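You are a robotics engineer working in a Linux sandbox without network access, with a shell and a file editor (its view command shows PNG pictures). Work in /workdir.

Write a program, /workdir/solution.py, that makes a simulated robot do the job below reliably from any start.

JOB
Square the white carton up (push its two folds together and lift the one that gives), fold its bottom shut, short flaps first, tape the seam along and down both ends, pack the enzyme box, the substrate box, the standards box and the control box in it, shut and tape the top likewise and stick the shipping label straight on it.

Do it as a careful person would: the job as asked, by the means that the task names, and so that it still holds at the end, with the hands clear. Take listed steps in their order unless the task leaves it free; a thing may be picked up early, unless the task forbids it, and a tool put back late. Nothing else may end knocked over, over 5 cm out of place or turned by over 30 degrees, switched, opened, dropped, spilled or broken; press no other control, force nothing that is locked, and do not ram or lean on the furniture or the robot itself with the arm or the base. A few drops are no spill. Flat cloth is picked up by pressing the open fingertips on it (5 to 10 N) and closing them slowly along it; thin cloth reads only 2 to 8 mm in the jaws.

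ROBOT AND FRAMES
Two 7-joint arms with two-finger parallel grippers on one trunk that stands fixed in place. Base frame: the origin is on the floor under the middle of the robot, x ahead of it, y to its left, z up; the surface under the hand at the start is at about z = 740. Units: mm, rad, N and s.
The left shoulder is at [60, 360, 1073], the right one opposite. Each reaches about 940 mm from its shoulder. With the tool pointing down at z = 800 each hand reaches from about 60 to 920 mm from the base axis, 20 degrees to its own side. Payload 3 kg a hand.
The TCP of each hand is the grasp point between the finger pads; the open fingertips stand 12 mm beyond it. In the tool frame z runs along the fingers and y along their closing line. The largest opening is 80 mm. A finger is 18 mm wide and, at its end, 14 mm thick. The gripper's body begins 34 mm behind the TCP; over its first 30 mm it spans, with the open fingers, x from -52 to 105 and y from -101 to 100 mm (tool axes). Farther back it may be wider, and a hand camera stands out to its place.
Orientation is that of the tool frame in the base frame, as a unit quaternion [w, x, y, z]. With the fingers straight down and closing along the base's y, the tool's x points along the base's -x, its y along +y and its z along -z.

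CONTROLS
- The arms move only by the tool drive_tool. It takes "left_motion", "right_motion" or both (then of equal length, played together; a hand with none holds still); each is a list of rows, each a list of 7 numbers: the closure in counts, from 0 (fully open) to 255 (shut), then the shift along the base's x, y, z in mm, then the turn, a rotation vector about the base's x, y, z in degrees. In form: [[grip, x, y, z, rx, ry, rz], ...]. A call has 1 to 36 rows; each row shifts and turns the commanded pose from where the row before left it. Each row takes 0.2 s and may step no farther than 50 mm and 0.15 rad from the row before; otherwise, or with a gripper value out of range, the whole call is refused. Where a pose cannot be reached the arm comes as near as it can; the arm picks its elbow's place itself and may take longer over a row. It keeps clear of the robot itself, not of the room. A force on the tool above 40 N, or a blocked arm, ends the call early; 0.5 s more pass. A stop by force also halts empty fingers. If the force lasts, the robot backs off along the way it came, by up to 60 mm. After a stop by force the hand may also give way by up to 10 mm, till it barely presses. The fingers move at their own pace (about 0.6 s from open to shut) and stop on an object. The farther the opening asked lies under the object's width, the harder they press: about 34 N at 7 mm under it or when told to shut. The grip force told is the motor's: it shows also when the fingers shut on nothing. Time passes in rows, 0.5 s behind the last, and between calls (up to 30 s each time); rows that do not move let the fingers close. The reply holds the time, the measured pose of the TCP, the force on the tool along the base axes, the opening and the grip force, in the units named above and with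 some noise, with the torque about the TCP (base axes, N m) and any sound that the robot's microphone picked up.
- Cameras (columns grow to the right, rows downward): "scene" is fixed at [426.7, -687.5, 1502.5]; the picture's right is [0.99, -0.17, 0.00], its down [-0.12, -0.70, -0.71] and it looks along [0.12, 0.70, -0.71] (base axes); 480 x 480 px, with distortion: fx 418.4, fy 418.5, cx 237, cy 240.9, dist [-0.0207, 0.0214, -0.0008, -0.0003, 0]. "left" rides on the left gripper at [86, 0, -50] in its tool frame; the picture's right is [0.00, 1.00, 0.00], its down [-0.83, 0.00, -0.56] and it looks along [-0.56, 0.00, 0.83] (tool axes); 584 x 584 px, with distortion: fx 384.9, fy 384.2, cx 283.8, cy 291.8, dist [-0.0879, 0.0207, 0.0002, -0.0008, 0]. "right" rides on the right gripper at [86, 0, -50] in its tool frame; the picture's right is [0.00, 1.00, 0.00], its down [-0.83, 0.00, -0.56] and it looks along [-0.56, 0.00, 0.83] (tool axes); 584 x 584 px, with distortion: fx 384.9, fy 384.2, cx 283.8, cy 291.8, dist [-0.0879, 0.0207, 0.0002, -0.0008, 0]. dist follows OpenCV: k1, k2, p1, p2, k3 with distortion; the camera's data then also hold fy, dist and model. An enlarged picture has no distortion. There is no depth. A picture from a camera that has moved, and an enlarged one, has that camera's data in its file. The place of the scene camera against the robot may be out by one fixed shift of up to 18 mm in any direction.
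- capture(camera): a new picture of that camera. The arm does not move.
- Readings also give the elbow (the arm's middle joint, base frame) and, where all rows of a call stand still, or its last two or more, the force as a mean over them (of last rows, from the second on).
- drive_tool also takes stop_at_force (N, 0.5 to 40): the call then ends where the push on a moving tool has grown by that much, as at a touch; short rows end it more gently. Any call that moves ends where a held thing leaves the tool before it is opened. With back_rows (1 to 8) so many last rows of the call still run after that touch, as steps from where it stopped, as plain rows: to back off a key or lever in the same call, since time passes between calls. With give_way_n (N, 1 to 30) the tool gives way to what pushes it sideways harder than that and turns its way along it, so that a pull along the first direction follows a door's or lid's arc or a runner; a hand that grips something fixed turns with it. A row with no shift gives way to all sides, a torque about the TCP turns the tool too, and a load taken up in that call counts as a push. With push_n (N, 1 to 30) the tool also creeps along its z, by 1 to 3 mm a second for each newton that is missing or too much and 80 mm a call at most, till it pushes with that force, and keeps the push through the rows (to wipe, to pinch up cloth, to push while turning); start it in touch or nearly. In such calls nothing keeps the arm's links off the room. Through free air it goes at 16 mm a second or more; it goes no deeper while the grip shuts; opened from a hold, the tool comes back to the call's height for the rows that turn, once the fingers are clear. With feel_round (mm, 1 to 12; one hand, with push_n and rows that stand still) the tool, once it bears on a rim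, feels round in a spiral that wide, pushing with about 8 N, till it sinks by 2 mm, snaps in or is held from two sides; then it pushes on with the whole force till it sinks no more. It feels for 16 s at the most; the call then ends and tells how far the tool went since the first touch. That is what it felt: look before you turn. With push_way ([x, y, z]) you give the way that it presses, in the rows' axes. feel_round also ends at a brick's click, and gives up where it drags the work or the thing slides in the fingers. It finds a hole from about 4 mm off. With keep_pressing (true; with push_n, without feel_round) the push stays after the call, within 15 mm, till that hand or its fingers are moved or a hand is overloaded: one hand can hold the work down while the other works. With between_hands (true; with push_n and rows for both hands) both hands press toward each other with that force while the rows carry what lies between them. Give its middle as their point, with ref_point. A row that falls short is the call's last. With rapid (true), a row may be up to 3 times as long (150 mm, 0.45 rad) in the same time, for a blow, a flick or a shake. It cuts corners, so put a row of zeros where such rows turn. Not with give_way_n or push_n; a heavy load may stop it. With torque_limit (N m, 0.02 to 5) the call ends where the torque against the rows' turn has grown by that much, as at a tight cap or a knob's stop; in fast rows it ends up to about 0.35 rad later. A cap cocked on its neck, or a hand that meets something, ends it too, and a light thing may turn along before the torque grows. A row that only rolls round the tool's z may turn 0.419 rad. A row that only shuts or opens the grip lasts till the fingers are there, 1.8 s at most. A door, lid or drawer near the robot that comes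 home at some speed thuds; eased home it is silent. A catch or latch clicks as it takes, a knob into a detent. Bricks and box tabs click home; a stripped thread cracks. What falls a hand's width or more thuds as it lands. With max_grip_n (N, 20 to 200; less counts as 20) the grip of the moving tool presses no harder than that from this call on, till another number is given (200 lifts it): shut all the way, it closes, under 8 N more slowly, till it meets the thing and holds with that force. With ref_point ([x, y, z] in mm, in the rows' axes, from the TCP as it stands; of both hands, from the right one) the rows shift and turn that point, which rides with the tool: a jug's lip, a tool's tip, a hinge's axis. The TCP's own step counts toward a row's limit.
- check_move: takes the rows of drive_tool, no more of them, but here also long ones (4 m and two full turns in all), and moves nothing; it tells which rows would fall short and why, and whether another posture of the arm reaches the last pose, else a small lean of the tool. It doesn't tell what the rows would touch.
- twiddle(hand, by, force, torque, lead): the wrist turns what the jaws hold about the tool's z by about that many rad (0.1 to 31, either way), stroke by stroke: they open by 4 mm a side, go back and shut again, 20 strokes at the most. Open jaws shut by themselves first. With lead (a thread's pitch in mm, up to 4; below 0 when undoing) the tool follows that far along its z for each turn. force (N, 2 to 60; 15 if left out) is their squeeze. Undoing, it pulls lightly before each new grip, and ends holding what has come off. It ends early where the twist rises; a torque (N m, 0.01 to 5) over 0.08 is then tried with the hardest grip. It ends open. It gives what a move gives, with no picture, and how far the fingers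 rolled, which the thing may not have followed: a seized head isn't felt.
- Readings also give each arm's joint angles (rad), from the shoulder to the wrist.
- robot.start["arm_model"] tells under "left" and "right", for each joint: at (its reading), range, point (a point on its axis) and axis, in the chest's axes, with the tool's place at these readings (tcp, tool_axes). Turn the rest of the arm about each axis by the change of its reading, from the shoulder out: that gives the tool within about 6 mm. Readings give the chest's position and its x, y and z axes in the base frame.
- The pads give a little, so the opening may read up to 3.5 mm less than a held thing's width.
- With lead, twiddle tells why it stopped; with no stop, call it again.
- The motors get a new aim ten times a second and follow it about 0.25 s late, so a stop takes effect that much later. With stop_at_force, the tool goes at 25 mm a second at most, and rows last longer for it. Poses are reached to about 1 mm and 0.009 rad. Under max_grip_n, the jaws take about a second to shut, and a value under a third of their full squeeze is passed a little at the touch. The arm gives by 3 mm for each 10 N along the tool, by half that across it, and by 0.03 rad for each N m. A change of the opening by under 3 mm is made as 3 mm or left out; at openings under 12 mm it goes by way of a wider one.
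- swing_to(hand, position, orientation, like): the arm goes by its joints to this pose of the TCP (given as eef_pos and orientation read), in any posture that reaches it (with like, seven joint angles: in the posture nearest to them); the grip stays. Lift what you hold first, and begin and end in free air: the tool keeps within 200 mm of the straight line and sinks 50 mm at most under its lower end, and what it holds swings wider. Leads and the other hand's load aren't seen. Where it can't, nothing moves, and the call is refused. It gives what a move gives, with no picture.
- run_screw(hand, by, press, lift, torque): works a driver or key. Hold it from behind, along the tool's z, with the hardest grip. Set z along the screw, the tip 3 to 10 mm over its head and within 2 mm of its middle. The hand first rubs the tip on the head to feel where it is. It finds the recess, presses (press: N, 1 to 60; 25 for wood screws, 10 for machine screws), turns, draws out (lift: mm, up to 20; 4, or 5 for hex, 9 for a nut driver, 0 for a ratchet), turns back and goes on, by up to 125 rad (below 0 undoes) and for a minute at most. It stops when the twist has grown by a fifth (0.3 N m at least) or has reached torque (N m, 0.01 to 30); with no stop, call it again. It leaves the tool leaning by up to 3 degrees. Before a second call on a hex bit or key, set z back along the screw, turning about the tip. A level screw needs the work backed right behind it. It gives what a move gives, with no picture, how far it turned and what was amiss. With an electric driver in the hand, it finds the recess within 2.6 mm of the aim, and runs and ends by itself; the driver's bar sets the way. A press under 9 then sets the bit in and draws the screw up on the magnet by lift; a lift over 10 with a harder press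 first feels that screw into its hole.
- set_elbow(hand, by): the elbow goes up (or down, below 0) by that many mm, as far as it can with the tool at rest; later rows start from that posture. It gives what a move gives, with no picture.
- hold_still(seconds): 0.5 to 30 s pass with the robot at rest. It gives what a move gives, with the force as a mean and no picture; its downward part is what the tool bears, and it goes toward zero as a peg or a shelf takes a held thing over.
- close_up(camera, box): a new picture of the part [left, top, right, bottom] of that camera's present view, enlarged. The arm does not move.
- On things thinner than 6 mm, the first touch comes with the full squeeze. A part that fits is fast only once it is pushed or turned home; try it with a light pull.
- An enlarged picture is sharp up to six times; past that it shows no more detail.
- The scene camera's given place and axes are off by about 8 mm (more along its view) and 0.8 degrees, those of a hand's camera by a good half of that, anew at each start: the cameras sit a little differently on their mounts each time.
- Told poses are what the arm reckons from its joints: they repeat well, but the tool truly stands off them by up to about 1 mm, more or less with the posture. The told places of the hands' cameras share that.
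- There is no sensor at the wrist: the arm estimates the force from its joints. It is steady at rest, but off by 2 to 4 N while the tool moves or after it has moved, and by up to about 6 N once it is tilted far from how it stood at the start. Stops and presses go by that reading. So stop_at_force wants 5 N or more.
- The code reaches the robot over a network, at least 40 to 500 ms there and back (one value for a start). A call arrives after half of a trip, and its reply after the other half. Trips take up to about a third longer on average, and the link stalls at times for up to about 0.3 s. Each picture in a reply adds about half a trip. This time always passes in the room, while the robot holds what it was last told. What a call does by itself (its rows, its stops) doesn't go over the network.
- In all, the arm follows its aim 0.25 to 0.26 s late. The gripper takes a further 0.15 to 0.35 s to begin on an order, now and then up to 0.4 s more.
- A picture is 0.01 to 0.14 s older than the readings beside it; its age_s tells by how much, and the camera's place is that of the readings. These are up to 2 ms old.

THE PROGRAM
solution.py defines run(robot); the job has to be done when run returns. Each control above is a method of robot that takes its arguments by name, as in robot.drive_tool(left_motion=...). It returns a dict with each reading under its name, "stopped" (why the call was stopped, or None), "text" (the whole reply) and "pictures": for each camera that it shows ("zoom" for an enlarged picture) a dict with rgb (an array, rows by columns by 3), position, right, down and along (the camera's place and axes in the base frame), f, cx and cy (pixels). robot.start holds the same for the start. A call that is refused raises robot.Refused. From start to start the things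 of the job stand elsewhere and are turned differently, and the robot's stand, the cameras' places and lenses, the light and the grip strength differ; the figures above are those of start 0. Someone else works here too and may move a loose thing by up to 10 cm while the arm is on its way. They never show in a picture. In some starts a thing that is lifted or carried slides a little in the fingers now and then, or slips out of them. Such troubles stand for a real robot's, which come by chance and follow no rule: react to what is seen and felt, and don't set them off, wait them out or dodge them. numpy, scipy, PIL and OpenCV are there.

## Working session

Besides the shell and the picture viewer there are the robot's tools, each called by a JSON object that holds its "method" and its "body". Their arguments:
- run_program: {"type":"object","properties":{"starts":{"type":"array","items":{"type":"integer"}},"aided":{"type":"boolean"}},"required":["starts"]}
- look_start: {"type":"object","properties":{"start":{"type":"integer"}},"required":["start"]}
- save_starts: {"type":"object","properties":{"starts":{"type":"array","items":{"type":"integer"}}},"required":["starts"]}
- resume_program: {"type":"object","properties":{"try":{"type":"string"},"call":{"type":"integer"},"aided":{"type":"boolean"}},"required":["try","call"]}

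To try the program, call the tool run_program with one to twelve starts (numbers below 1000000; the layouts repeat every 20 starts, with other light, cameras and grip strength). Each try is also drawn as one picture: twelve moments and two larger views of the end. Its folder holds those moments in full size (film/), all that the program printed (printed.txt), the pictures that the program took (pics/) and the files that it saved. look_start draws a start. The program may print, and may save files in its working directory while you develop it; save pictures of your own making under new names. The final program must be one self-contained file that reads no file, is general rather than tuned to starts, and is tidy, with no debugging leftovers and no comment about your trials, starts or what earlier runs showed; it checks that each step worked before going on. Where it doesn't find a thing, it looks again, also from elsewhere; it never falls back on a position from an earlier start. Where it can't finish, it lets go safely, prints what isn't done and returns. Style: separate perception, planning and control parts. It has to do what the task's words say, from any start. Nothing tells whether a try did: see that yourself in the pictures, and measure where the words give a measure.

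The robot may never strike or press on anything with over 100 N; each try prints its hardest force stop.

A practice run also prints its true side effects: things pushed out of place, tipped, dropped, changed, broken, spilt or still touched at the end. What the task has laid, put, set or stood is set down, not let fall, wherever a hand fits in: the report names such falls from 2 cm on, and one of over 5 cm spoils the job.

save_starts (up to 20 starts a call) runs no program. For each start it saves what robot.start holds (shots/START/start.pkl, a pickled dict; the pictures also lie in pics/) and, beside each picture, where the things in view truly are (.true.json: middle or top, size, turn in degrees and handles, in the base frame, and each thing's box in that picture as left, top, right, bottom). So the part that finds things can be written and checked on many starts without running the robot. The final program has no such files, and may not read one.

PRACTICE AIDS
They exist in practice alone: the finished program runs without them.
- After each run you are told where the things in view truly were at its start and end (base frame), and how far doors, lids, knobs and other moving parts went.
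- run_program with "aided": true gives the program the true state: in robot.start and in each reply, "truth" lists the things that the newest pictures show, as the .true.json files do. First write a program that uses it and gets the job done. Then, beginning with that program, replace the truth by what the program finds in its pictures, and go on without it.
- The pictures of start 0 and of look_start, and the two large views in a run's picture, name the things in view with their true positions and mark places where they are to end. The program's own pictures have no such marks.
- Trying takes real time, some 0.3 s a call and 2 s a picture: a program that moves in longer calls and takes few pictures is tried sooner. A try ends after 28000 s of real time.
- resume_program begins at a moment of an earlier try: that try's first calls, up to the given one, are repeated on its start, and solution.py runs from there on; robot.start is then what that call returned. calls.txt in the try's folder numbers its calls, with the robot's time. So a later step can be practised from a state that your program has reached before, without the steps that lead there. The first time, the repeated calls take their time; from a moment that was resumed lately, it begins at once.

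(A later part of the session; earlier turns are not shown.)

```bash
cd /workdir && cat src/plan.py
```

```text
# ======================================================================================
# Planning
# ======================================================================================

Pose = namedtuple("Pose", "p R opening", defaults=(None, None, None))   # None: as it is
DOWN = frame(-Z, Y)
HAND_ON_GUN = DOWN @ rot(Y, 20)
LABEL_ACROSS = 43.0     # the label goes on the middle of the left flap
PAD = 12.0      # the fingertips stand this far beyond the TCP


def shifted(pose, shift):
    return pose._replace(p=pose.p + shift)


def opened(pose, opening):
    return pose._replace(opening=opening)


def leaning(out, angle):
    """Fingers down with the camera on the side `out`, the hand leaning that way."""
    return frame(-Z * cos(angle) - out * sin(angle), np.cross(-Z, out))


def touching(point, R, tool_point, opening=None):
    """The pose that brings a point of the tool to a point of the room."""
    return Pose(point - R @ vec(tool_point), R, opening)


def fingertips_on(point, normal, R, opening):
    """The pose in which the rounded fingertips just touch a surface."""
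    return touching(point + 5 * normal, R, (-4, 0, 7), opening)


def press_pose(point, out, lean, opening):
    """Fingertips on a level surface."""
    return touching(point + 5 * Z, leaning(out, lean), (4, 0, 7), opening)


def viewing(eye, target, out=None):
    """The pose from which the hand's camera at `eye` looks at `target`, fingers out of the way."""
    look = unit(vec(target) - vec(eye))
    out = unit(-look * (1, 1, 0)) if out is None else out
    R = frame(look, np.cross(-Z, out)) @ rot(Y, CAMERA_TILT)
    return touching(vec(eye), R, CAMERA_IN_TOOL, 80)


def survey_poses(ahead):
    """Pairs of poses that show the whole table to both cameras from well different sides."""
    views = [((470, 330, 1290), (610, 330, 740), 0), ((520, 130, 1270), (600, 20, 740), -60),
             ((600, 400, 1170), (680, 100, 780), -105), ((420, 330, 1130), (720, 170, 780), 35),
             ((540, 440, 1290), (680, 470, 740), 15)]

    def view(index, side):
        eye, target, yaw = views[index]
        mirror = vec(1, side, 1)
        return viewing(mirror * eye + ahead * X, mirror * target + ahead * X, rot(Z, yaw * side) @ -X)

    return [(view(i, 1), view(j, -1)) for i, j in ((0, 1), (3, 2), (2, 0), (1, 3), (4, 4))]


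def carton_view_poses(middle, other=False):
    """The left camera over the left side, the right one over the far right corner; or else both
    from higher up and nearer the robot."""
    foot = vec(max(middle[0], 520), middle[1], TABLE_Z)
    eyes = ((-130, 200, 500), (20, -280, 500)) if other else ((-80, 270, 410), (170, -240, 410))
    return {hand: viewing(foot + eye, middle) for hand, eye in zip(HANDS, eyes)}


def end_view_poses(carton):
    """The left camera on the near wall, the right one on the far wall."""
    return {"left": viewing(carton.lid(-235, 170, 190), carton.lid(-60, 0, -30)),
            "right": viewing(carton.lid(225, -210, 200), carton.lid(60, 0, -30))}


def inside_view_poses(carton):
    """Two, since glare may hide a box's colour in one."""
    return [viewing(carton.at(*eye), carton.at(), carton.across) for eye in ((-20, 65, 390), (40, -25, 390))]


@dataclass
class Workplace:
    """Where on the table the steps are done, clear of the leaflet and of the gun."""
    table: Table
    gun: Gun

    @property
    def free_from(self):
        return self.gun.at(*GUN_ROLL)[1] + GUN_ROLL_RADIUS

    @property
    def standing(self):
        y, foot = max(self.free_from + 170, 60), self.table.leaflet_foot
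        back = min(foot.at(0, y + aside - foot.y)[0] for aside in (-100, 30))
        return Place(max(self.table.front + 137, np.clip(back - 250, 460, 520)), y, 0)

    def has_ready(self, gun):
        return gun.rest == "plate" and gun.near(self.gun, 35, 18)

    def aside_from(self, gun):
        """Where the carton waits while a fallen gun is seen to."""
        y = max(self.free_from + 290, gun.to_base(vec(GUN_HANDLE_END, GUN_ROLL))[:, 1].max() + 230)
        return replace(self.standing, y=np.clip(y, self.standing.y + 50, self.table.left - 200))

    @property
    def gun_spot(self):
        """Where there is then room to turn the gun."""
        return replace(self.gun, x=self.gun.x - 10, y=self.gun.y + 80)

    @property
    def lying(self):
        return Place(max(self.table.front + 140, 520), self.free_from + 382, 0)

    @property
    def squared(self):
        return replace(self.lying, y=min(self.lying.y, self.standing.y))

    @property
    def slots(self):
        """Where the boxes wait, clear of the work and turned as the packing hand needs them."""
        first = max(380, self.table.front + 50)
        return [Place(first + 84 * i, self.table.left - 52, 100) for i in range(len(BOX_SIZES))]


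def footprint_gap(place, half_sizes, box):
    """The gap between a rectangle on the table and a box."""
    grid = np.linspace(-0.5, 0.5, 9)
    points = box.to_base([(u * box.size[0], v * box.size[1], 0) for u in grid for v in grid])
    beyond = np.abs(place.to_own(points)[:, :2]) - half_sizes
    return np.min(np.linalg.norm(np.maximum(beyond, 0), axis=1) + np.minimum(beyond.max(1), 0))


def room_for(name, place, boxes):
    """The room left round a box and the fingers that hold it, were it put at this place."""
    length, width, _ = boxes[name].size
    return min((footprint_gap(place, half_sizes, box)
                for other, box in boxes.items() if other != name
                for half_sizes in ((length / 2, width / 2), (9, width / 2 + 24))), default=np.inf)


def next_parking_move(workplace, boxes):
    """The next box to move and where to; None once each lies in a slot."""
    def lies_in(box, slot):
        return box.near(slot, 8, 10, 180)

    waiting = [n for n, b in boxes.items() if not any(lies_in(b, s) for s in workplace.slots)]
    if not waiting:
        return None
    waiting.sort(key=lambda name: -boxes[name].y)
    for name in waiting:
        free = [slot for slot in workplace.slots if room_for(name, slot, boxes) > 4]
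        if free:
            return name, min(free, key=lambda slot: abs(slot.x - boxes[name].x))
    aside = [replace(slot, y=slot.y - shift) for slot in workplace.slots for shift in (100, 140)]
    return waiting[0], max(aside, key=lambda place: room_for(waiting[0], place, boxes))


def forward_pull(workplace, tube, boxes, name):
    """How a box has to be slid before the hand fits between it and what stands at the back of
    the table; None if it needn't be."""
    box = boxes[name]
    ahead = np.abs(vec(cos(box.yaw), sin(box.yaw)))
    limit = workplace.table.front + 495
    if box.y < workplace.table.left - 230:
        limit = min(limit, max(workplace.table.front + 425, box.x + ahead @ box.size[:2] / 2 + 55))
    excess = box.x + ahead @ (18, 101) - limit
    if excess <= 0:
        return None

    def room(pull):
        moved = replace(box, x=box.x + pull[0], y=box.y + pull[1])
        flat = Place(*tube.at(0, -85)[:2], tube.yaw)
        return min(25 - abs(pull[1]) / 100, room_for(name, moved, boxes),
                   footprint_gap(flat, (136, 205), moved))

    return max((vec(-1, aside, 0) * (excess + 6) for aside in np.linspace(-1, 1, 5)), key=room)


def box_grasp(place, size, floor=0.0):
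    """Straight from above and across the box, with the wrist well within its range."""
    middle = heading(place.at() - SHOULDER["left"]) + 40
    yaw = middle + wrap(place.yaw - middle, 180)
    return Pose(place.at(up=floor + size[2] - 5), rot(Z, yaw) @ DOWN, size[1] + 20)


def laying_down_path(box):
    """For a box on its end: the grasp, and the way on which it comes to lie on the same spot."""
    height, width, length = box.size
    end = Pose(box.at(up=height / 2 + 7) - box.leftwards * (length / 2 - 12), leaning(box.leftwards, -32))
    grasp = Pose(box.at(up=length - 12) + 6 * box.leftwards, leaning(box.leftwards, 40), width + 22)
    return grasp, [Pose(grasp.p + 8 * Z), shifted(end, 25 * Z), end]


@dataclass
class Berth:
    """A box's place in the carton: its row (0 is the near one), how far across, and how high."""
    row: int
    across: float
    floor: float = 0.0

    @property
    def tcp_across(self):
        return np.interp(self.across, (-23, 39, 48), (0, 26, 30))

    @property
    def lean(self):
        """How far the hand leans to the right, so that its camera clears the left wall."""
        return np.interp(self.across, (-23, 39, 48), (22, 33, 35))


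BERTHS = {"enzyme": Berth(0, -23), "substrate": Berth(0, 39), "standards": Berth(1, -25), "control": Berth(1, 48)}


def free_berth(carton, name, size, packed):
    """The free berth nearest to the box's own; if there is none, one on top of another box."""
    def is_free(berth):
        place = Place(*carton.at((-19 - size[1] / 2, 6)[berth.row], berth.across)[:2], carton.yaw)
        return all(footprint_gap(place, (size[1] / 2, size[0] / 2), box) > -1 for box in packed)

    own, leftmost = BERTHS[name], 82 - size[0] // 2
    berths = [Berth(row, across) for row in (own.row, 1 - own.row)
              for across in sorted(range(-25, leftmost + 1), key=lambda across: abs(across - own.across))]
    if free := next(filter(is_free, berths), None):
        return free
    under = min(packed, key=lambda box: abs(carton.to_own(box.at())[0] - 6))
    return Berth(1, np.clip(carton.to_own(under.at())[1], -25, leftmost), under.size[2])


def packing_grasp(box, berth):
    """Leaning and off the box's middle, as the hand has to stand in the carton."""
    point = box.at(up=box.size[2] - 2) + box.leftwards * (berth.tcp_across - berth.across)
    return Pose(point, leaning(box.leftwards, -berth.lean), box.size[1] + 22)


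def packing_pose(carton, size, berth):
    """Where the box is let go. The hand fits only into the carton's middle, so the near row is
    set down on an edge, leaning outwards, and settles as the fingers open."""
    _, width, height = size
    R = leaning(carton.across, -berth.lean)
    if berth.row == 1:
        return Pose(carton.at(6, berth.tcp_across, 2 + height + berth.floor), R)
    tip = rot(carton.across, 25)
    edge = carton.at(-21, berth.tcp_across, 4.5)
    return Pose(edge + tip @ (Z * (height - 2) - carton.along * width / 2), tip @ R)


def nudging_path(carton, name, box):
    """Finger moves that push a box of the near row out of the way of the next, as far as is still needed."""
    def pose(along, across, up, lean, opening):
        return Pose(carton.at(along, across, up), leaning(carton.across, -lean), opening)

    far_side, left_side, _ = carton.to_own(box.to_base(CORNERS * box.size / 2)).max(0)
    across, lean, widest = (0, 20, 45) if BERTHS[name].across < 0 else (34, 36, 65)
    path = []
    if -widest / 2 < far_side < -11:
        path += [pose(4, across, 75, lean, 0)] * 3
        path += [pose(4, across, 40, lean, w) for w in (0, *range(15, widest + 1, 10), widest, 30)]
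        path += [pose(4, across, 75, lean, 30)]
    if name == "enzyme" and far_side < -11 and -5 < left_side < 22:
        aside = [(36, 75, 36), (36, 75, 36), (36, 40, 36), (-2, 40, 19), (8, 40, 24), (8, 75, 24)]
        path += [pose(-6, *numbers, 70) for numbers in aside]
    return path


def dragging_poses(tube, up):
    """Both hands' fingertips on the flat carton."""
    R = rot(Z, tube.yaw) @ DOWN
    return [Pose(tube.at(35, across, PAD + up), R, 60) for across in (50, -220)]


def fold_stop_pose(tube, corner, gap=0.0):
    """The left fingertips against the fold that stays on the table."""
    risen = np.clip((corner - 30) / 50, 0, 1)
    point = tube.at(0, np.interp(corner, (2, 45, 88), (119, 122, 126)) + gap, 8) + tube.wall_direction(corner) * 38 * risen
    return touching(point, leaning(tube.across, 39 * risen), (-9, 0, 6), 50)


def fold_lift_pose(tube, corner, gap=0.0):
    """The right hand with the edge of one pad in the crease of the fold that gives; a flat pad
    would have no lever on it. Towards square its other fingertip comes down on the upper wall."""
    R = rot(tube.along, np.interp(corner, (20, 60), (12, 9))) @ frame(-Z, tube.across)
    push = np.interp(corner, (2, 45, 88), (3.5, 1, -2)) - gap
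    point = (tube.at(0, push - 120, np.interp(corner, (30, 70), (CARD + 0.5, -3)))
             + tube.wall_direction(corner) * 170)
    return touching(point, R, (0, -40, PAD), 80)


def upper_wall_pose(tube, corner, up):
    """That other fingertip on the upper wall."""
    R = rot(tube.along, np.interp(corner, (95, 110), (9, 0))) @ frame(-Z, tube.across)
    point = tube.at(0, -43, 2 * CARD + up) + tube.wall_direction(corner) * 170
    return touching(point, R, (0, 40, PAD), 80)


def standing_up_path(tube, goal):
    """Holding the upper bottom flap: roll the carton onto its top, and turn and slide it."""
    R = rot(Z, 5) @ frame(tube.along, -Z)
    edge = tube.at(135, -170 * cos(tube.corner), 1)
    arm = -255 * tube.along + 174 * Z
    middle, path = edge - tube.along * 137, []
    for progress in np.linspace(0, 1, 51):
        angle, share = np.interp(progress, (0, 0.6), (0, 90)), np.interp(progress, (0.3, 1), (0, 1))
        roll, turn = rot(tube.across, angle), rot(Z, share * (goal.yaw - tube.yaw - 90))
        rolled = edge - tube.along * 225 * sin(angle) + roll @ arm
        path.append(Pose(middle + share * (goal.at(up=1) - middle) + turn @ (rolled - middle), turn @ roll @ R))
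    return path


def spreading_pose(carton, side, angle, reach=68.0, gap=0.0):
    """Fingertips inside the long flap on this side (1 left, -1 right)."""
    out = carton.across * side
    direction, outer = flap_axes(out, angle)
    point = carton.at(0, side * HALF_WIDTH, carton.rim) + direction * reach - outer * (CARD / 2 + gap)
    return touching(point, leaning(out, 10), (8, 0, 9), 60)


def near_flap_opening_pose(carton, angle, reach=68.0, gap=0.0):
    """The back of the shut right hand's finger inside the near flap."""
    direction, outer = flap_axes(-carton.along, angle)
    R = leaning(-carton.across, 8)
    point = carton.at(-HALF_LENGTH, -15, carton.rim - CARD) + direction * reach - outer * (CARD / 2 + gap)
    return touching(point, R, (0, -14 * np.sign(R[:, 1] @ carton.along), PAD), 0)


def long_flap_pose(carton, side, along, angle, gap=0.0):
    """Fingertips outside the long flap on this side."""
    out = carton.across * side
    direction, outer = flap_axes(out, angle)
    point = (carton.at(along, side * HALF_WIDTH, carton.rim) + outer * (CARD / 2 + gap)
             + direction * np.interp(angle, (-45, 90), (75, 52)))
    first_lean = 65 if carton.rim == RIM_BOTTOM_UP else 50
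    return fingertips_on(point, outer, leaning(out, np.interp(angle, (-45, 60), (first_lean, 35))), 70)


def short_flap_pose(carton, end, angle, reach=50.0, gap=0.0):
    """The inner finger of an open hand outside the short flap at this end (1 far, -1 near)."""
    out = carton.along * end
    direction, outer = flap_axes(out, angle)
    R = leaning(carton.across * end, -8)
    inner = -np.sign(R[:, 1] @ out)
    hinge = carton.at(end * HALF_LENGTH, 0, carton.rim - CARD) + outer * (CARD / 2 + gap)
    if angle < 90:
        point = hinge + direction * (reach + 14) + outer * np.interp(angle, (0, 15), (5, 0))
        if angle < 0:       # the flap leans out, so its edge bears on the finger's back
            point = hinge + direction * FLAP + out * 5 + (reach + 14 - FLAP) * Z
        return touching(point, R, (-9, inner * 54, PAD), 80)
    reach = min(reach, 36 / max(-cos(angle), 1e-3))     # keeps the hand's body over the rim
    return touching(hinge + direction * reach, R, (-9, inner * 40, PAD), 80)


def holding_down_path(carton):
    """One finger on each long flap, closing in as they go down so that the carton isn't shoved.
    The hand leans so that its camera sees over the far edge."""
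    return [press_pose(carton.lid(-75, 0, 65 * cos(angle)), -carton.along, 22,
                       2 * (HALF_WIDTH - 65 * sin(min(angle + 4, 90)))) for angle in range(48, 91, 2)]


def squeezing_pose(carton, side, middle, roll, gap, turn=0.0):
    """Fingertips on a long wall of the carton, which is rolled about the line between them."""
    out, droop, yaw = carton.across * side, np.interp(roll, (0, 90, 180), (45, 0, -20)), rot(Z, turn)
    R = rot(carton.across, roll) @ leaning(out, 90 - droop)
    reach = HALF_WIDTH + CARD / 2 + 5 + gap + 4 * abs(sin(droop))
    return touching(middle + yaw @ out * reach, yaw @ R, (0, 0, 7), 80)


def carton_sliding_path(carton, goal):
    """The left fingertips on the long flap that trails, bending it down if it isn't taped."""
    angle = 90 if carton.shut else 75
    across = np.sign(carton.y - goal.y) * (HALF_WIDTH - 50 * sin(angle))
    return [press_pose(place.lid(0, across, 50 * cos(angle)), place.across, 0, 80)
            for place in (carton.towards(goal, share) for share in np.linspace(0, 1, 8))]


def turning_poses(carton, up):
    """Both hands' fingertips on opposite corners of the shut carton."""
    return [press_pose(carton.lid(75 * side, 58 * side, up), rot(Z, 50) @ carton.along * side, 0, 10)
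            for side in (1, -1)]


def gun_grasp(gun):
    """The hand is rolled a little, so that its right end passes over a label feeder beside the gun."""
    return Pose(gun.at(*GUN_GRIP), rot(Z, gun.yaw) @ rot(X, -7) @ HAND_ON_GUN, 60)


def gun_raising_path(gun, home):
    """Stands the gun up on its roller, at its own place; lifted flat, it would pivot in the pads.
    The hand goes to the left as far as the roller would swing out to the right."""
    lying = rot(Z, gun.yaw)
    spin = Rotation.from_matrix(frame(-Y, X) @ lying.T).as_rotvec()
    path = [opened(gun_grasp(gun), 0)]
    for share in np.linspace(0.1, 1, 28):
        R = Rotation.from_rotvec(spin * share).as_matrix() @ lying
        _, rightmost, lowest = ((GUN_ROLLER_RIMS - GUN_GRIP) @ R.T @ lying).min(0)
        grip = GUN_GRIP[0], max(GUN_GRIP[1], -70 - rightmost), np.interp(share, (0.8, 1), (0, 25)) - lowest
        path.append(Pose(gun.towards(home, share).at(*grip), R @ HAND_ON_GUN))
    return path


def gun_relaying_path(gun, goal):
    """For a fallen gun: held by the handle's end, it swings down between the pads as it is lifted,
    and swings flat again as it is laid at the goal. The first pose is the grasp."""
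    def hand_yaw(lying, flip):
        closing = rot(Z, lying.yaw) @ lying.tilt @ (Z if gun.on_edge else Y)
        return 15 + wrap(heading(closing) - 90 + flip - 15)

    def arc(lying, leans):
        end, R = lying.to_base(GUN_HANDLE_END), rot(Z, hand_yaw(lying, best_flip)) @ DOWN
        ahead = (lying.to_base(GUN_ROLLER) - end) @ lying.along + 6
        foot = vec(*end[:2], TABLE_Z) + ahead * lying.along
        spokes = np.linspace(end + 5 * Z - foot, 292 * Z, 31)
        lengths = np.linspace(np.linalg.norm(spokes[0]), 292, 31)
        return [Pose(foot + unit(spoke) * length, rot(lying.across, -lean) @ R)
                for spoke, length, lean in zip(spokes, lengths, np.interp(range(31), (0, 15), leans))]

    best_flip = min((0, 180), key=lambda flip: max(abs(hand_yaw(lying, flip) - 15) for lying in (gun, goal)))
    up, down = arc(gun, (0, 0)), arc(goal, (10, 50))[::-1]
    plumb = rot(gun.across, 28) @ up[-1].R      # the pads' friction would keep the gun aslant
    twists = np.linspace(0, hand_yaw(goal, best_flip) - hand_yaw(gun, best_flip), 5)
    return [*up, *(Pose(goal.at(0, -20, 300), rot(Z, twist) @ plumb) for twist in twists), *down]


def gun_sliding_path(gun, spot, goal):
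    """For a gun on its plate: to the left and to the spot, round, and from there to the goal."""
    stops = [gun, replace(gun, y=max(gun.y, spot.y)), replace(spot, yaw=gun.yaw), spot, goal]
    return [opened(gun_grasp(start.towards(end, share)), None)
            for start, end in zip(stops, stops[1:]) for share in np.linspace(0, 1, 8)]


def gun_pulling_path(gun, goal):
    """Fingertips on top of the roll, the hand leaning back for reach."""
    def top(place):
        rims = place.to_base(GUN_ROLL_RIMS)
        return vec(*rims.mean(0)[:2], rims[:, 2].max())

    out = unit((SHOULDER["right"] - gun.at()) * (1, 1, 0))
    return [press_pose(top(gun.towards(goal, share)), out, 20, 12 if gun.on_edge else 50) for share in (0, 1)]


def gun_tipping_path(gun, goal):
    """For a gun on edge, which can't swing flat between the pads: it is stood on its tape at the
    goal and tilted till it will come down on its plate."""
    standing = Gun(*goal.at(10, -12)[:2], goal.yaw, "tape")
    path = gun_relaying_path(gun, standing)
    last, axes = path[-1], rot(Z, standing.yaw) @ standing.tilt
    for angle in range(0, 50, 5):
        turn = rot(Z, -angle) @ rot(standing.along, angle)
        height = 6 - ((GUN_TAPE - GUN_HANDLE_END) @ (turn @ axes)[2]).min()
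        path.append(Pose(vec(*last.p[:2], TABLE_Z + height), turn @ last.R))
    return path


def gun_view_poses(gun):
    """One view will do where it lies ready; a fallen gun is looked at from two sides."""
    if gun.rest == "plate" and abs(gun.yaw) < 45:
        return {"right": opened(shifted(gun_grasp(gun), 220 * Z), 80)}
    foot = vec(min(gun.x, 620), gun.y, TABLE_Z)
    return {hand: viewing(foot + eye, gun.at()) for hand, eye in zip(HANDS, ((-70, 290, 520), (0, -200, 430)))}


def gun_twist(widening):
    """How far the handle stands askew between the pads, from how much it has forced them open."""
    angles = np.arange(30.0)
    return np.interp(widening, GUN_HANDLE_WIDTH * (1 / cos(angles) - 1) + 18 * sin(angles) / cos(angles), angles)


def taping_pose(carton, slip, along, up, lean=0.0, twist=0.0):
    """The gun's roller over the seam, its upright handle leaning towards the robot. `slip` tells
    how far to the left and up the roller has got by the gun's pivoting and sliding in the pads."""
    def leant(angle):
        return rot(carton.across, -angle) @ frame(-carton.across, carton.along)

    to_roller = GUN_ROLLER - GUN_GRIP - slip[1] * X
    return Pose(carton.lid(along, 0, up) - leant(lean) @ to_roller,
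                leant(lean + twist) @ rot(Y, -heading((to_roller[0], slip[0]))) @ HAND_ON_GUN)


@dataclass
class LabelGrip:
    """How the right hand pinches the label's free end: with its camera on the left (side 1) or
    on the right, and swung round the closing line so that the arm has room."""
    side: int
    swing: float

    @classmethod
    def suited_to(cls, label):
        end = label.at(-LABEL_LENGTH / 2)
        side = 1 if wrap(label.yaw - heading(end - SHOULDER["right"])) > 8 else -1
        return cls(side, np.interp(level_distance(end, SHOULDER["right"]), (350, 500), (36, 25)))

    def plane(self, direction, pitch):
        return frame(direction * cos(pitch) - Z * sin(pitch), self.side * Z)

    def pose(self, point, direction, pitch, back=0.0):
        """The TCP `back` behind the point, the pinched end sloping down along `direction`."""
        plane = self.plane(direction, pitch)
        return Pose(point - plane[:, 2] * back, plane @ rot(Y, self.swing))

    def pinching_path(self, label):
        edge = label.at(LABEL_OVERHANG - LABEL_LENGTH / 2, 0, FEEDER_HEIGHT)
        stations = zip((22, 22, 23, 24.7, 26.5, 27.8, 29, 30), (60, 42, 34, 30, 25, 20, 14, 0))
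        return [opened(self.pose(edge, label.along, 48, back), opening) for back, opening in stations]

    @property
    def carton_yaw(self):
        """How the carton has to stand for the wrist to lay the label as it took it."""
        return 80 if self.side > 0 else 0

    def over(self, carton, along, up, pitch):
        return self.pose(carton.lid(along, LABEL_ACROSS, up), carton.along, pitch)

    def pressing_pose(self, carton, along, up):
        """The left fingertips on the label, the hand leaning away from the right one."""
        out = carton.along if self.side > 0 else rot(Z, 40) @ carton.along
        return press_pose(carton.lid(along, LABEL_ACROSS, up), out, 24, 10)
```

```bash
cd /workdir && sed -n 1,430p src/job.py
```

```text
class Job:
    """The steps of the job. Each ends with a check and can be begun again after a Trouble."""

    def __init__(self, robot):
        self.arms = Arms(robot)
        self.mounts = {hand: np.zeros(6) for hand in HANDS}
        self.workplace = self.tube = self.carton = self.gun = self.label = None
        self.boxes, self.packed = {}, {}
        self.retrying = False
        self.surveys = 0
        self.station = None         # of the gun's roller on the carton
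        self.gun_slip = None        # while the gun is in the fingers
        self.label_grip = None      # once the label is in the fingers

    # ---- looking ----

    def view(self, hand):
        return View(self.arms.picture(hand), self.mounts[hand])

    def look(self, **poses):
        if self.label_grip:
            del poses["right"]
        self.arms.travel(**poses)
        return [self.view(hand) for hand in poses]

    def look_over_table(self):
        """Views of the whole table, from other places than last time."""
        poses = survey_poses(ahead=(0, -90, 40)[self.surveys % 3])
        self.surveys += 1
        self.arms.rise(*HANDS)
        views = [view for left, right in poses for view in self.look(left=left, right=right)]
        self.arms.rest(*HANDS)
        return views

    def look_round(self, middle, find):
        """Finds the carton in both hands' views, from other places if the first don't show it."""
        self.arms.rise(*HANDS)
        views = self.look(**carton_view_poses(middle))
        self.arms.untwist()
        try:
            return find(views)
        except NotSeen:
            return find(self.look(**carton_view_poses(middle, other=True)))

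    def track(self, place, hover, find):
        """Looks closely where a thing last was and follows it if it has been moved. If it isn't
        there, the whole table is searched."""
        table = self.workplace.table
        for _ in range(4):
            def nearby(points):
                return table.holds(points) & (np.linalg.norm(place.to_own(points)[..., :2], axis=-1) < 170)

            try:
                found = find(self.look(**hover(place)), nearby)
            except NotSeen:
                found = find(self.look_over_table(), table.holds)
            if found.near(place, 30, 181):
                return found
            place = found
        raise Trouble("a thing isn't found where it seemed to be")

    def locate_tube(self, **expected):
        tube = self.tube = replace(self.tube, **expected)
        middle = tube.at() + 85 * tube.wall_direction(tube.corner)
        self.tube = self.look_round(middle, lambda views: find_tube(views, tube))
        return self.tube

    def locate_carton(self, guess=None, **expected):
        guess = replace(guess or self.carton, **expected)
        self.carton = self.look_round(guess.lid(up=-20), lambda views: find_carton(views, guess))
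        return self.carton

    def find_loose_box(self, name, views, allowed):
        def beside_gun(points):
            return allowed(points) & (abs(self.gun.to_own(points)[..., :2]) > (200, 110)).any(-1)

        return find_box(views, name, beside_gun)

    def locate_box(self, name, R=None):
        def hover(box):
            return {"left": Pose(box.at(up=165), box_grasp(box, box.size).R if R is None else R, 80)}

        self.boxes[name] = self.track(self.boxes[name], hover, partial(self.find_loose_box, name))
        return self.boxes[name]

    def locate_gun(self):
        self.arms.rest(*HANDS)
        self.gun = self.track(self.gun, gun_view_poses, find_gun)
        self.arms.rest("left")
        return self.gun

    def locate_label(self):
        def hover(label):
            top = label.at(up=FEEDER_HEIGHT)
            return {"right": viewing(top + (-90, 0, 260), top)}

        self.arms.rest(*HANDS)
        self.label = self.track(self.label, hover, find_label)
        return self.label

    def survey(self):
        views = self.look_over_table()
        self.mounts = fit_mounts([views[0::2], views[1::2]])
        views = [view.remounted(self.mounts[hand]) for view, hand in zip(views, itertools.cycle(HANDS))]
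        table = find_table(views)
        self.gun = find_gun(views, table.holds)
        self.workplace = Workplace(table, self.gun)
        self.tube = search_tube(views, table)
        self.label = find_label(views, table.holds)
        self.boxes = {name: self.find_loose_box(name, views, table.holds) for name in BOX_SIZES}

    # ---- making room ----

    @contextmanager
    def holding_box(self, name, grasp):
        """Grips the box. After a Trouble it is set down again where it was taken."""
        arms = self.arms
        arms.reach(left=shifted(grasp, 50 * Z))
        arms.move_one("left", grasp, gentle=True)
        arms.set_opening("left", 0)
        try:
            if abs(arms.width("left") + 1.5 - self.boxes[name].size[1]) > 4:
                raise Trouble(f"the {name} box isn't in the fingers")
            yield
        except Trouble:
            if arms.still_holds("left"):
                if level_distance(arms.aim["left"].p, grasp.p) > 10:
                    arms.rise("left")
                    arms.reach(left=Pose(grasp.p + 220 * Z, grasp.R))
                arms.set_down("left", shifted(grasp, Z), 15)
            arms.set_opening("left", grasp.opening)
            raise

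    def slide_box(self, name, pull):
        box = self.boxes[name]
        on_top = Pose(box.at(up=box.size[2] + PAD), DOWN, 0)
        self.arms.drag("left", [on_top, shifted(on_top, pull)], 115)
        self.boxes[name] = replace(box, x=box.x + pull[0], y=box.y + pull[1])

    def park_boxes(self):
        arms = self.arms
        while move := next_parking_move(self.workplace, self.boxes):
            name, slot = move
            box = self.locate_box(name)
            pull = forward_pull(self.workplace, self.tube, self.boxes, name)
            if pull is not None:
                self.slide_box(name, pull)
                box = self.locate_box(name)
            grasp, goal = box_grasp(box, box.size), box_grasp(slot, box.size)
            with self.holding_box(name, grasp):
                arms.move_one("left", Pose(grasp.p + 55 * Z), Pose(goal.p + 55 * Z, goal.R), step=25)
                arms.set_down("left", shifted(goal, Z), 15)
            arms.set_opening("left", goal.opening)
            arms.shift("left", 130 * Z)
            self.boxes[name] = Box(slot.x, slot.y, slot.yaw, box.size)

    def lay_down(self, name):
        arms, box = self.arms, self.boxes[name]
        grasp, path = laying_down_path(box)
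        with self.holding_box(name, grasp):
            arms.move_one("left", *path, Pose(), step=6)
        self.note("laid down")
        arms.set_opening("left", grasp.opening)
        arms.shift("left", 130 * Z)
        self.boxes[name] = replace(box, size=BOX_SIZES[name])

    def ready_box(self, name):
        """Finds the box, and brings it back into line if it has been moved or has fallen."""
        for _ in range(4):
            box = self.locate_box(name, leaning(rot(Z, 15) @ Y, -10))
            if not any(box.near(slot, 15, 15, 180) for slot in self.workplace.slots):
                self.park_boxes()
            elif box.on_end:
                self.lay_down(name)
            else:
                return box
        raise Trouble(f"the {name} box doesn't lie ready")

    # ---- setting the carton up ----

    def drag_flat(self, tube, goal):
        arms = self.arms
        left, right = dragging_poses(tube, 110)
        arms.reach(left=left, right=right)
        arms.move_both([dragging_poses(tube, 20)], step=25)
        arms.move_both([dragging_poses(tube, 8)], step=3)
        self.note("drag")
        off_gun = replace(tube, y=max(tube.y + 15, goal.y))
        arms.move_both([dragging_poses(off_gun.towards(goal, share), 8) for share in np.linspace(0, 1, 16)], step=12)
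        arms.move_both([dragging_poses(goal, 8), dragging_poses(goal, 40)], step=15)

    def place_flat(self):
        goal = self.workplace.lying
        for _ in range(3):
            if self.locate_tube().near(goal, 12, 4):
                return
            self.drag_flat(self.tube, goal)
            self.tube = Tube(goal.x, goal.y, goal.yaw)
        raise Trouble("the flat carton doesn't lie where there is room")

    def square_up(self):
        """Pushes the folds together. The left hand does most of the way, to spare the right one's reach."""
        arms, start = self.arms, self.tube
        first = min(start.corner, 80)
        tube = self.tube = start.towards(self.workplace.squared)

        def at_folds(corner, gap=0.0):
            now = start.towards(tube, (cos(first) - cos(corner)) / (cos(first) - cos(88)))
            return fold_stop_pose(now, corner, gap), fold_lift_pose(now, corner, gap)

        left, right = at_folds(first, 14)
        arms.reach(left=shifted(left, 180 * Z), right=shifted(right, 110 * Z))
        arms.move_both([(shifted(left, 8 * Z), shifted(right, 8 * Z))], step=15)
        arms.move_both([(left, right)], step=2)
        self.note("down")
        arms.move_both([at_folds(first)], step=2)
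        arms.move_both([at_folds(corner) for corner in (8, 14, 20, 30, 45, 60, 70, 80, 88) if corner > first],
                       step=6, turn=3)
        arms.move_one("right", upper_wall_pose(tube, 88, -2), step=2)
        self.note("press")
        arms.shift("left", 16 * tube.across - 4 * Z, step=1.5)
        arms.move_one("left", Pose(arms.aim["left"].p + 20 * tube.across + 50 * Z),
                      Pose(tube.at(0, 300, 280), leaning(tube.across, 0)), step=20)
        # The creases spring back, so they are bent as far past square and held there.
        over = [upper_wall_pose(tube, corner, -3) for corner in np.linspace(88, 134, 20)]
        arms.move_one("right", *over)
        arms.wait(20)
        self.note("over")
        arms.move_one("right", *over[::-1])
        arms.shift("right", 20 * Z, step=5)
        if abs(self.locate_tube(corner=90).corner - 90) > 14:
            raise Trouble("the carton doesn't stand square")

    def stand_bottom_up(self):
        arms, tube, goal = self.arms, self.tube, self.workplace.standing
        path = standing_up_path(tube, goal)
        arms.rest(*HANDS)
        ahead = opened(shifted(path[0], -50 * tube.along), 40)
        arms.move_one("right", Pose(ahead.p + 130 * Z), exact=False)
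        arms.reach(right=shifted(ahead, 70 * Z))
        arms.move_one("right", ahead, path[0], Pose(), step=15)
        with self.pinching_flap("right"):
            self.note("pinch")
            arms.move_one("right", *path)
            self.note("stood")
        self.locate_carton(Carton(goal.x, goal.y, goal.yaw, RIM_BOTTOM_UP))

    @contextmanager
    def pinching_flap(self, hand):
        self.arms.set_opening(hand, 0)
        try:
            if not 1.5 < self.arms.width(hand) < 8:
                raise Trouble("the flap isn't in the fingers")
            yield
        finally:
            self.arms.set_opening(hand, 40)

    # ---- folding ----

    def spread_long_flaps(self):
        arms, carton = self.arms, self.carton

        def both(*numbers):
            return [spreading_pose(carton, side, *numbers) for side in (1, -1)]

        left, right = both(0, 140, -60)
        arms.reach(left=left, right=right)
        arms.move_both([both(0, 118, 18), both(0, 68, 18)], step=15)
        arms.move_both([both(angle) for angle in (*range(0, -86, -5), -85, -85, -85, -85)])
        self.note("spread")
        arms.move_both([both(angle) for angle in range(-80, -29, -10)] + [both(-30, 160)])
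        carton = self.locate_carton(left=-46, right=-46)
        if max(carton.left, carton.right) > -30:
            raise Trouble("the long flaps don't stay spread")

    def open_near_flap(self):
        """Bends it out of the packing arm's way, while the other hand holds the far flap."""
        arms, carton = self.arms, self.carton
        pinch = Pose(carton.at(HALF_LENGTH, 15, carton.rim + 68), leaning(carton.across, 8), 40)
        above = shifted(pinch, 50 * Z), near_flap_opening_pose(carton, 0, 115, 8)
        aside = shifted(above[0], 170 * carton.across), shifted(above[1], -170 * carton.across)
        arms.move_both([aside], exact=False)
        arms.reach(left=above[0], right=above[1])
        arms.move_both([(pinch, near_flap_opening_pose(carton, 0, 68, 8))], step=12)
        angles = (*range(0, -76, -5), *[-75] * 5, -60, -45, -30)
        with self.pinching_flap("left"):
            arms.move_one("right", *(near_flap_opening_pose(carton, angle) for angle in angles))
            self.note("near flap")
        arms.move_both([above, aside], exact=False)
        if self.locate_carton(near_flap=-40).near_flap > -25:
            raise Trouble("the near flap doesn't stay open")

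    def fold_short_flaps(self, near_angle):
        """Bends them far in and holds them there, so that they spring back only to about level."""
        arms, carton = self.arms, self.carton
        lag = min(carton.near_flap, 0)
        if self.retrying and min(carton.near_flap - 0.5 * near_angle, carton.far_flap - 78) > 0:
            return

        def both(angle, *numbers):
            return (short_flap_pose(carton, 1, angle, *numbers),
                    short_flap_pose(carton, -1, min(angle + lag * np.interp(angle, (0, 90), (1, 0)), near_angle), *numbers))

        left, right = both(0, 110, 10)
        arms.reach_side_by_side(left=left, right=right)
        self.note("ready")
        arms.move_both([both(0, 50, 10), both(0, 50, 2)], step=12)
        arms.move_both([both(angle) for angle in range(5, 156, 5)])
        arms.wait(6)
        self.note("short")
        arms.move_both([both(angle) for angle in range(150, 84, -10)])
        left, right = (shifted(pose, 120 * Z + 40 * end * carton.along) for pose, end in zip(both(90), (1, -1)))
        arms.move_both([(left, right), (shifted(left, 200 * carton.across), shifted(right, -200 * carton.across))],
                       exact=False)
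        carton = self.locate_carton(near_flap=0.6 * near_angle, far_flap=90)
        if min(carton.near_flap, carton.far_flap) < 55:
            raise Trouble("the short flaps don't stay folded")

    def approach_long_flaps(self, along, **sides):
        carton = self.carton
        outside = {hand: long_flap_pose(carton, side, along, -48, 35) for hand, side in sides.items()}
        self.arms.reach(**{hand: shifted(pose, 120 * Z + 15 * sides[hand] * carton.across)
                           for hand, pose in outside.items()})
        self.arms.move(step=15, **{hand: [shifted(pose, 12 * sides[hand] * carton.across),
                                          long_flap_pose(carton, sides[hand], along, -48, 8)]
                                   for hand, pose in outside.items()})

    def turn_long_flaps(self, along, angles, **sides):
        self.arms.move(**{hand: [long_flap_pose(self.carton, side, along, angle) for angle in angles]
                          for hand, side in sides.items()})

    def fold_long_flaps(self):
        arms, carton = self.arms, self.carton
        shutting, along = range(-45, 91, 3), 0
        if carton.rim == RIM_BOTTOM_UP:
            self.approach_long_flaps(along, left=1, right=-1)
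            self.turn_long_flaps(along, shutting, left=1, right=-1)
        else:
            # The near flap stands up too far to be passed, so it is held down for the first.
            along = -62
            holding = Pose(carton.lid(-90, -40, PAD - CARD), leaning(-carton.across, 0), 50)
            arms.reach(right=shifted(holding, 110 * Z))
            arms.move_one("right", shifted(holding, 25 * Z), shifted(holding, 4 * Z), step=15)
            arms.move_one("right", shifted(holding, -7 * Z), step=2)
            self.note("rim")
            self.approach_long_flaps(along, left=1)
            self.turn_long_flaps(along, shutting, left=1)
            arms.shift("right", 15 * Z, step=5)
            arms.move_one("right", shifted(holding, 120 * Z), shifted(holding, 120 * Z - 150 * carton.across))
            self.approach_long_flaps(along, right=-1)
            self.turn_long_flaps(along, shutting, right=-1)
        arms.wait(6)
        self.note("long")
        self.turn_long_flaps(along, range(90, 30, -5), left=1, right=-1)
        arms.move_both([[Pose(arms.aim[hand].p + 70 * Z + 150 * side * carton.across)
                         for hand, side in zip(HANDS, (1, -1))]], exact=False)
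        carton = self.locate_carton(left=53, right=53)
        if min(carton.left, carton.right) < 35:
            raise Trouble("the long flaps don't stay folded")

    # ---- taping ----

    def bring_carton(self, goal):
        for _ in range(3):
            if self.carton.near(goal, 25, 6):
                return
            self.arms.rest(*HANDS)
            self.arms.drag("left", carton_sliding_path(self.carton, goal), 110)
            self.locate_carton(self.carton.towards(goal))
            self.arms.rest(*HANDS)

    def pull_gun(self):
        gun, spot = self.gun, self.workplace.gun_spot
        self.gun = replace(gun, x=min(spot.x, 540), y=min(gun.y, spot.y + 40))
        self.arms.drag("right", gun_pulling_path(gun, self.gun), 150)

    def relay_gun(self):
        arms, gun, spot, home = self.arms, self.gun, self.workplace.gun_spot, self.workplace.gun
        if gun.rest == "plate" and abs(gun.yaw) < 115:
            goal, (grasp, *path) = home, gun_sliding_path(gun, spot, home)
        else:
            goal, (grasp, *path) = spot, (gun_tipping_path if gun.on_edge else gun_relaying_path)(gun, spot)
        arms.reach(right=Pose(vec(*grasp.p[:2], TABLE_Z + 290), grasp.R, 60))
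        arms.move_one("right", shifted(grasp, 12 * Z), gentle=True)
        arms.set_down("right", grasp, 7)
        arms.set_opening("right", 0)
        self.note("relay")
        try:
            arms.move_one("right", *path, step=15, turn=5)
            self.note("relaid")
            self.gun = goal
        finally:
            arms.set_opening("right", 70)
            arms.back_off("right")

    def gun_lies_ready(self):
        with suppress(NotSeen):
            return self.workplace.has_ready(self.locate_gun())
        return False

    def ready_gun(self):
        """Lays the gun back in its place if it has been moved or has fallen."""
        for _ in range(5):
            if self.gun_lies_ready():
                self.bring_carton(self.workplace.standing)
                return
            aside = self.workplace.aside_from(self.gun)
            if self.carton.y < aside.y - 25:
                self.bring_carton(aside)
            self.locate_gun()
            self.arms.rest("right")
            if level_distance(self.gun.to_base(GUN_HANDLE_END), SHOULDER["right"]) > 740:
                self.pull_gun()
            else:
                self.relay_gun()
        raise Trouble("the tape gun doesn't come to lie in its place")

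    def take_gun(self):
        arms = self.arms
        arms.rest("right")
        self.gun = find_gun(self.look(**gun_view_poses(self.gun)), self.workplace.table.holds)
        if not self.workplace.has_ready(self.gun):
            raise Trouble("the tape gun doesn't lie ready")
        grasp = gun_grasp(self.gun)
        arms.reach(right=shifted(grasp, 40 * Z))
        arms.move_one("right", shifted(grasp, 12 * Z), step=10)
        arms.set_down("right", grasp, 4)
        arms.set_opening("right", 0)
        if abs(arms.width("right") - 1 - GUN_HANDLE_WIDTH) > 4:
```

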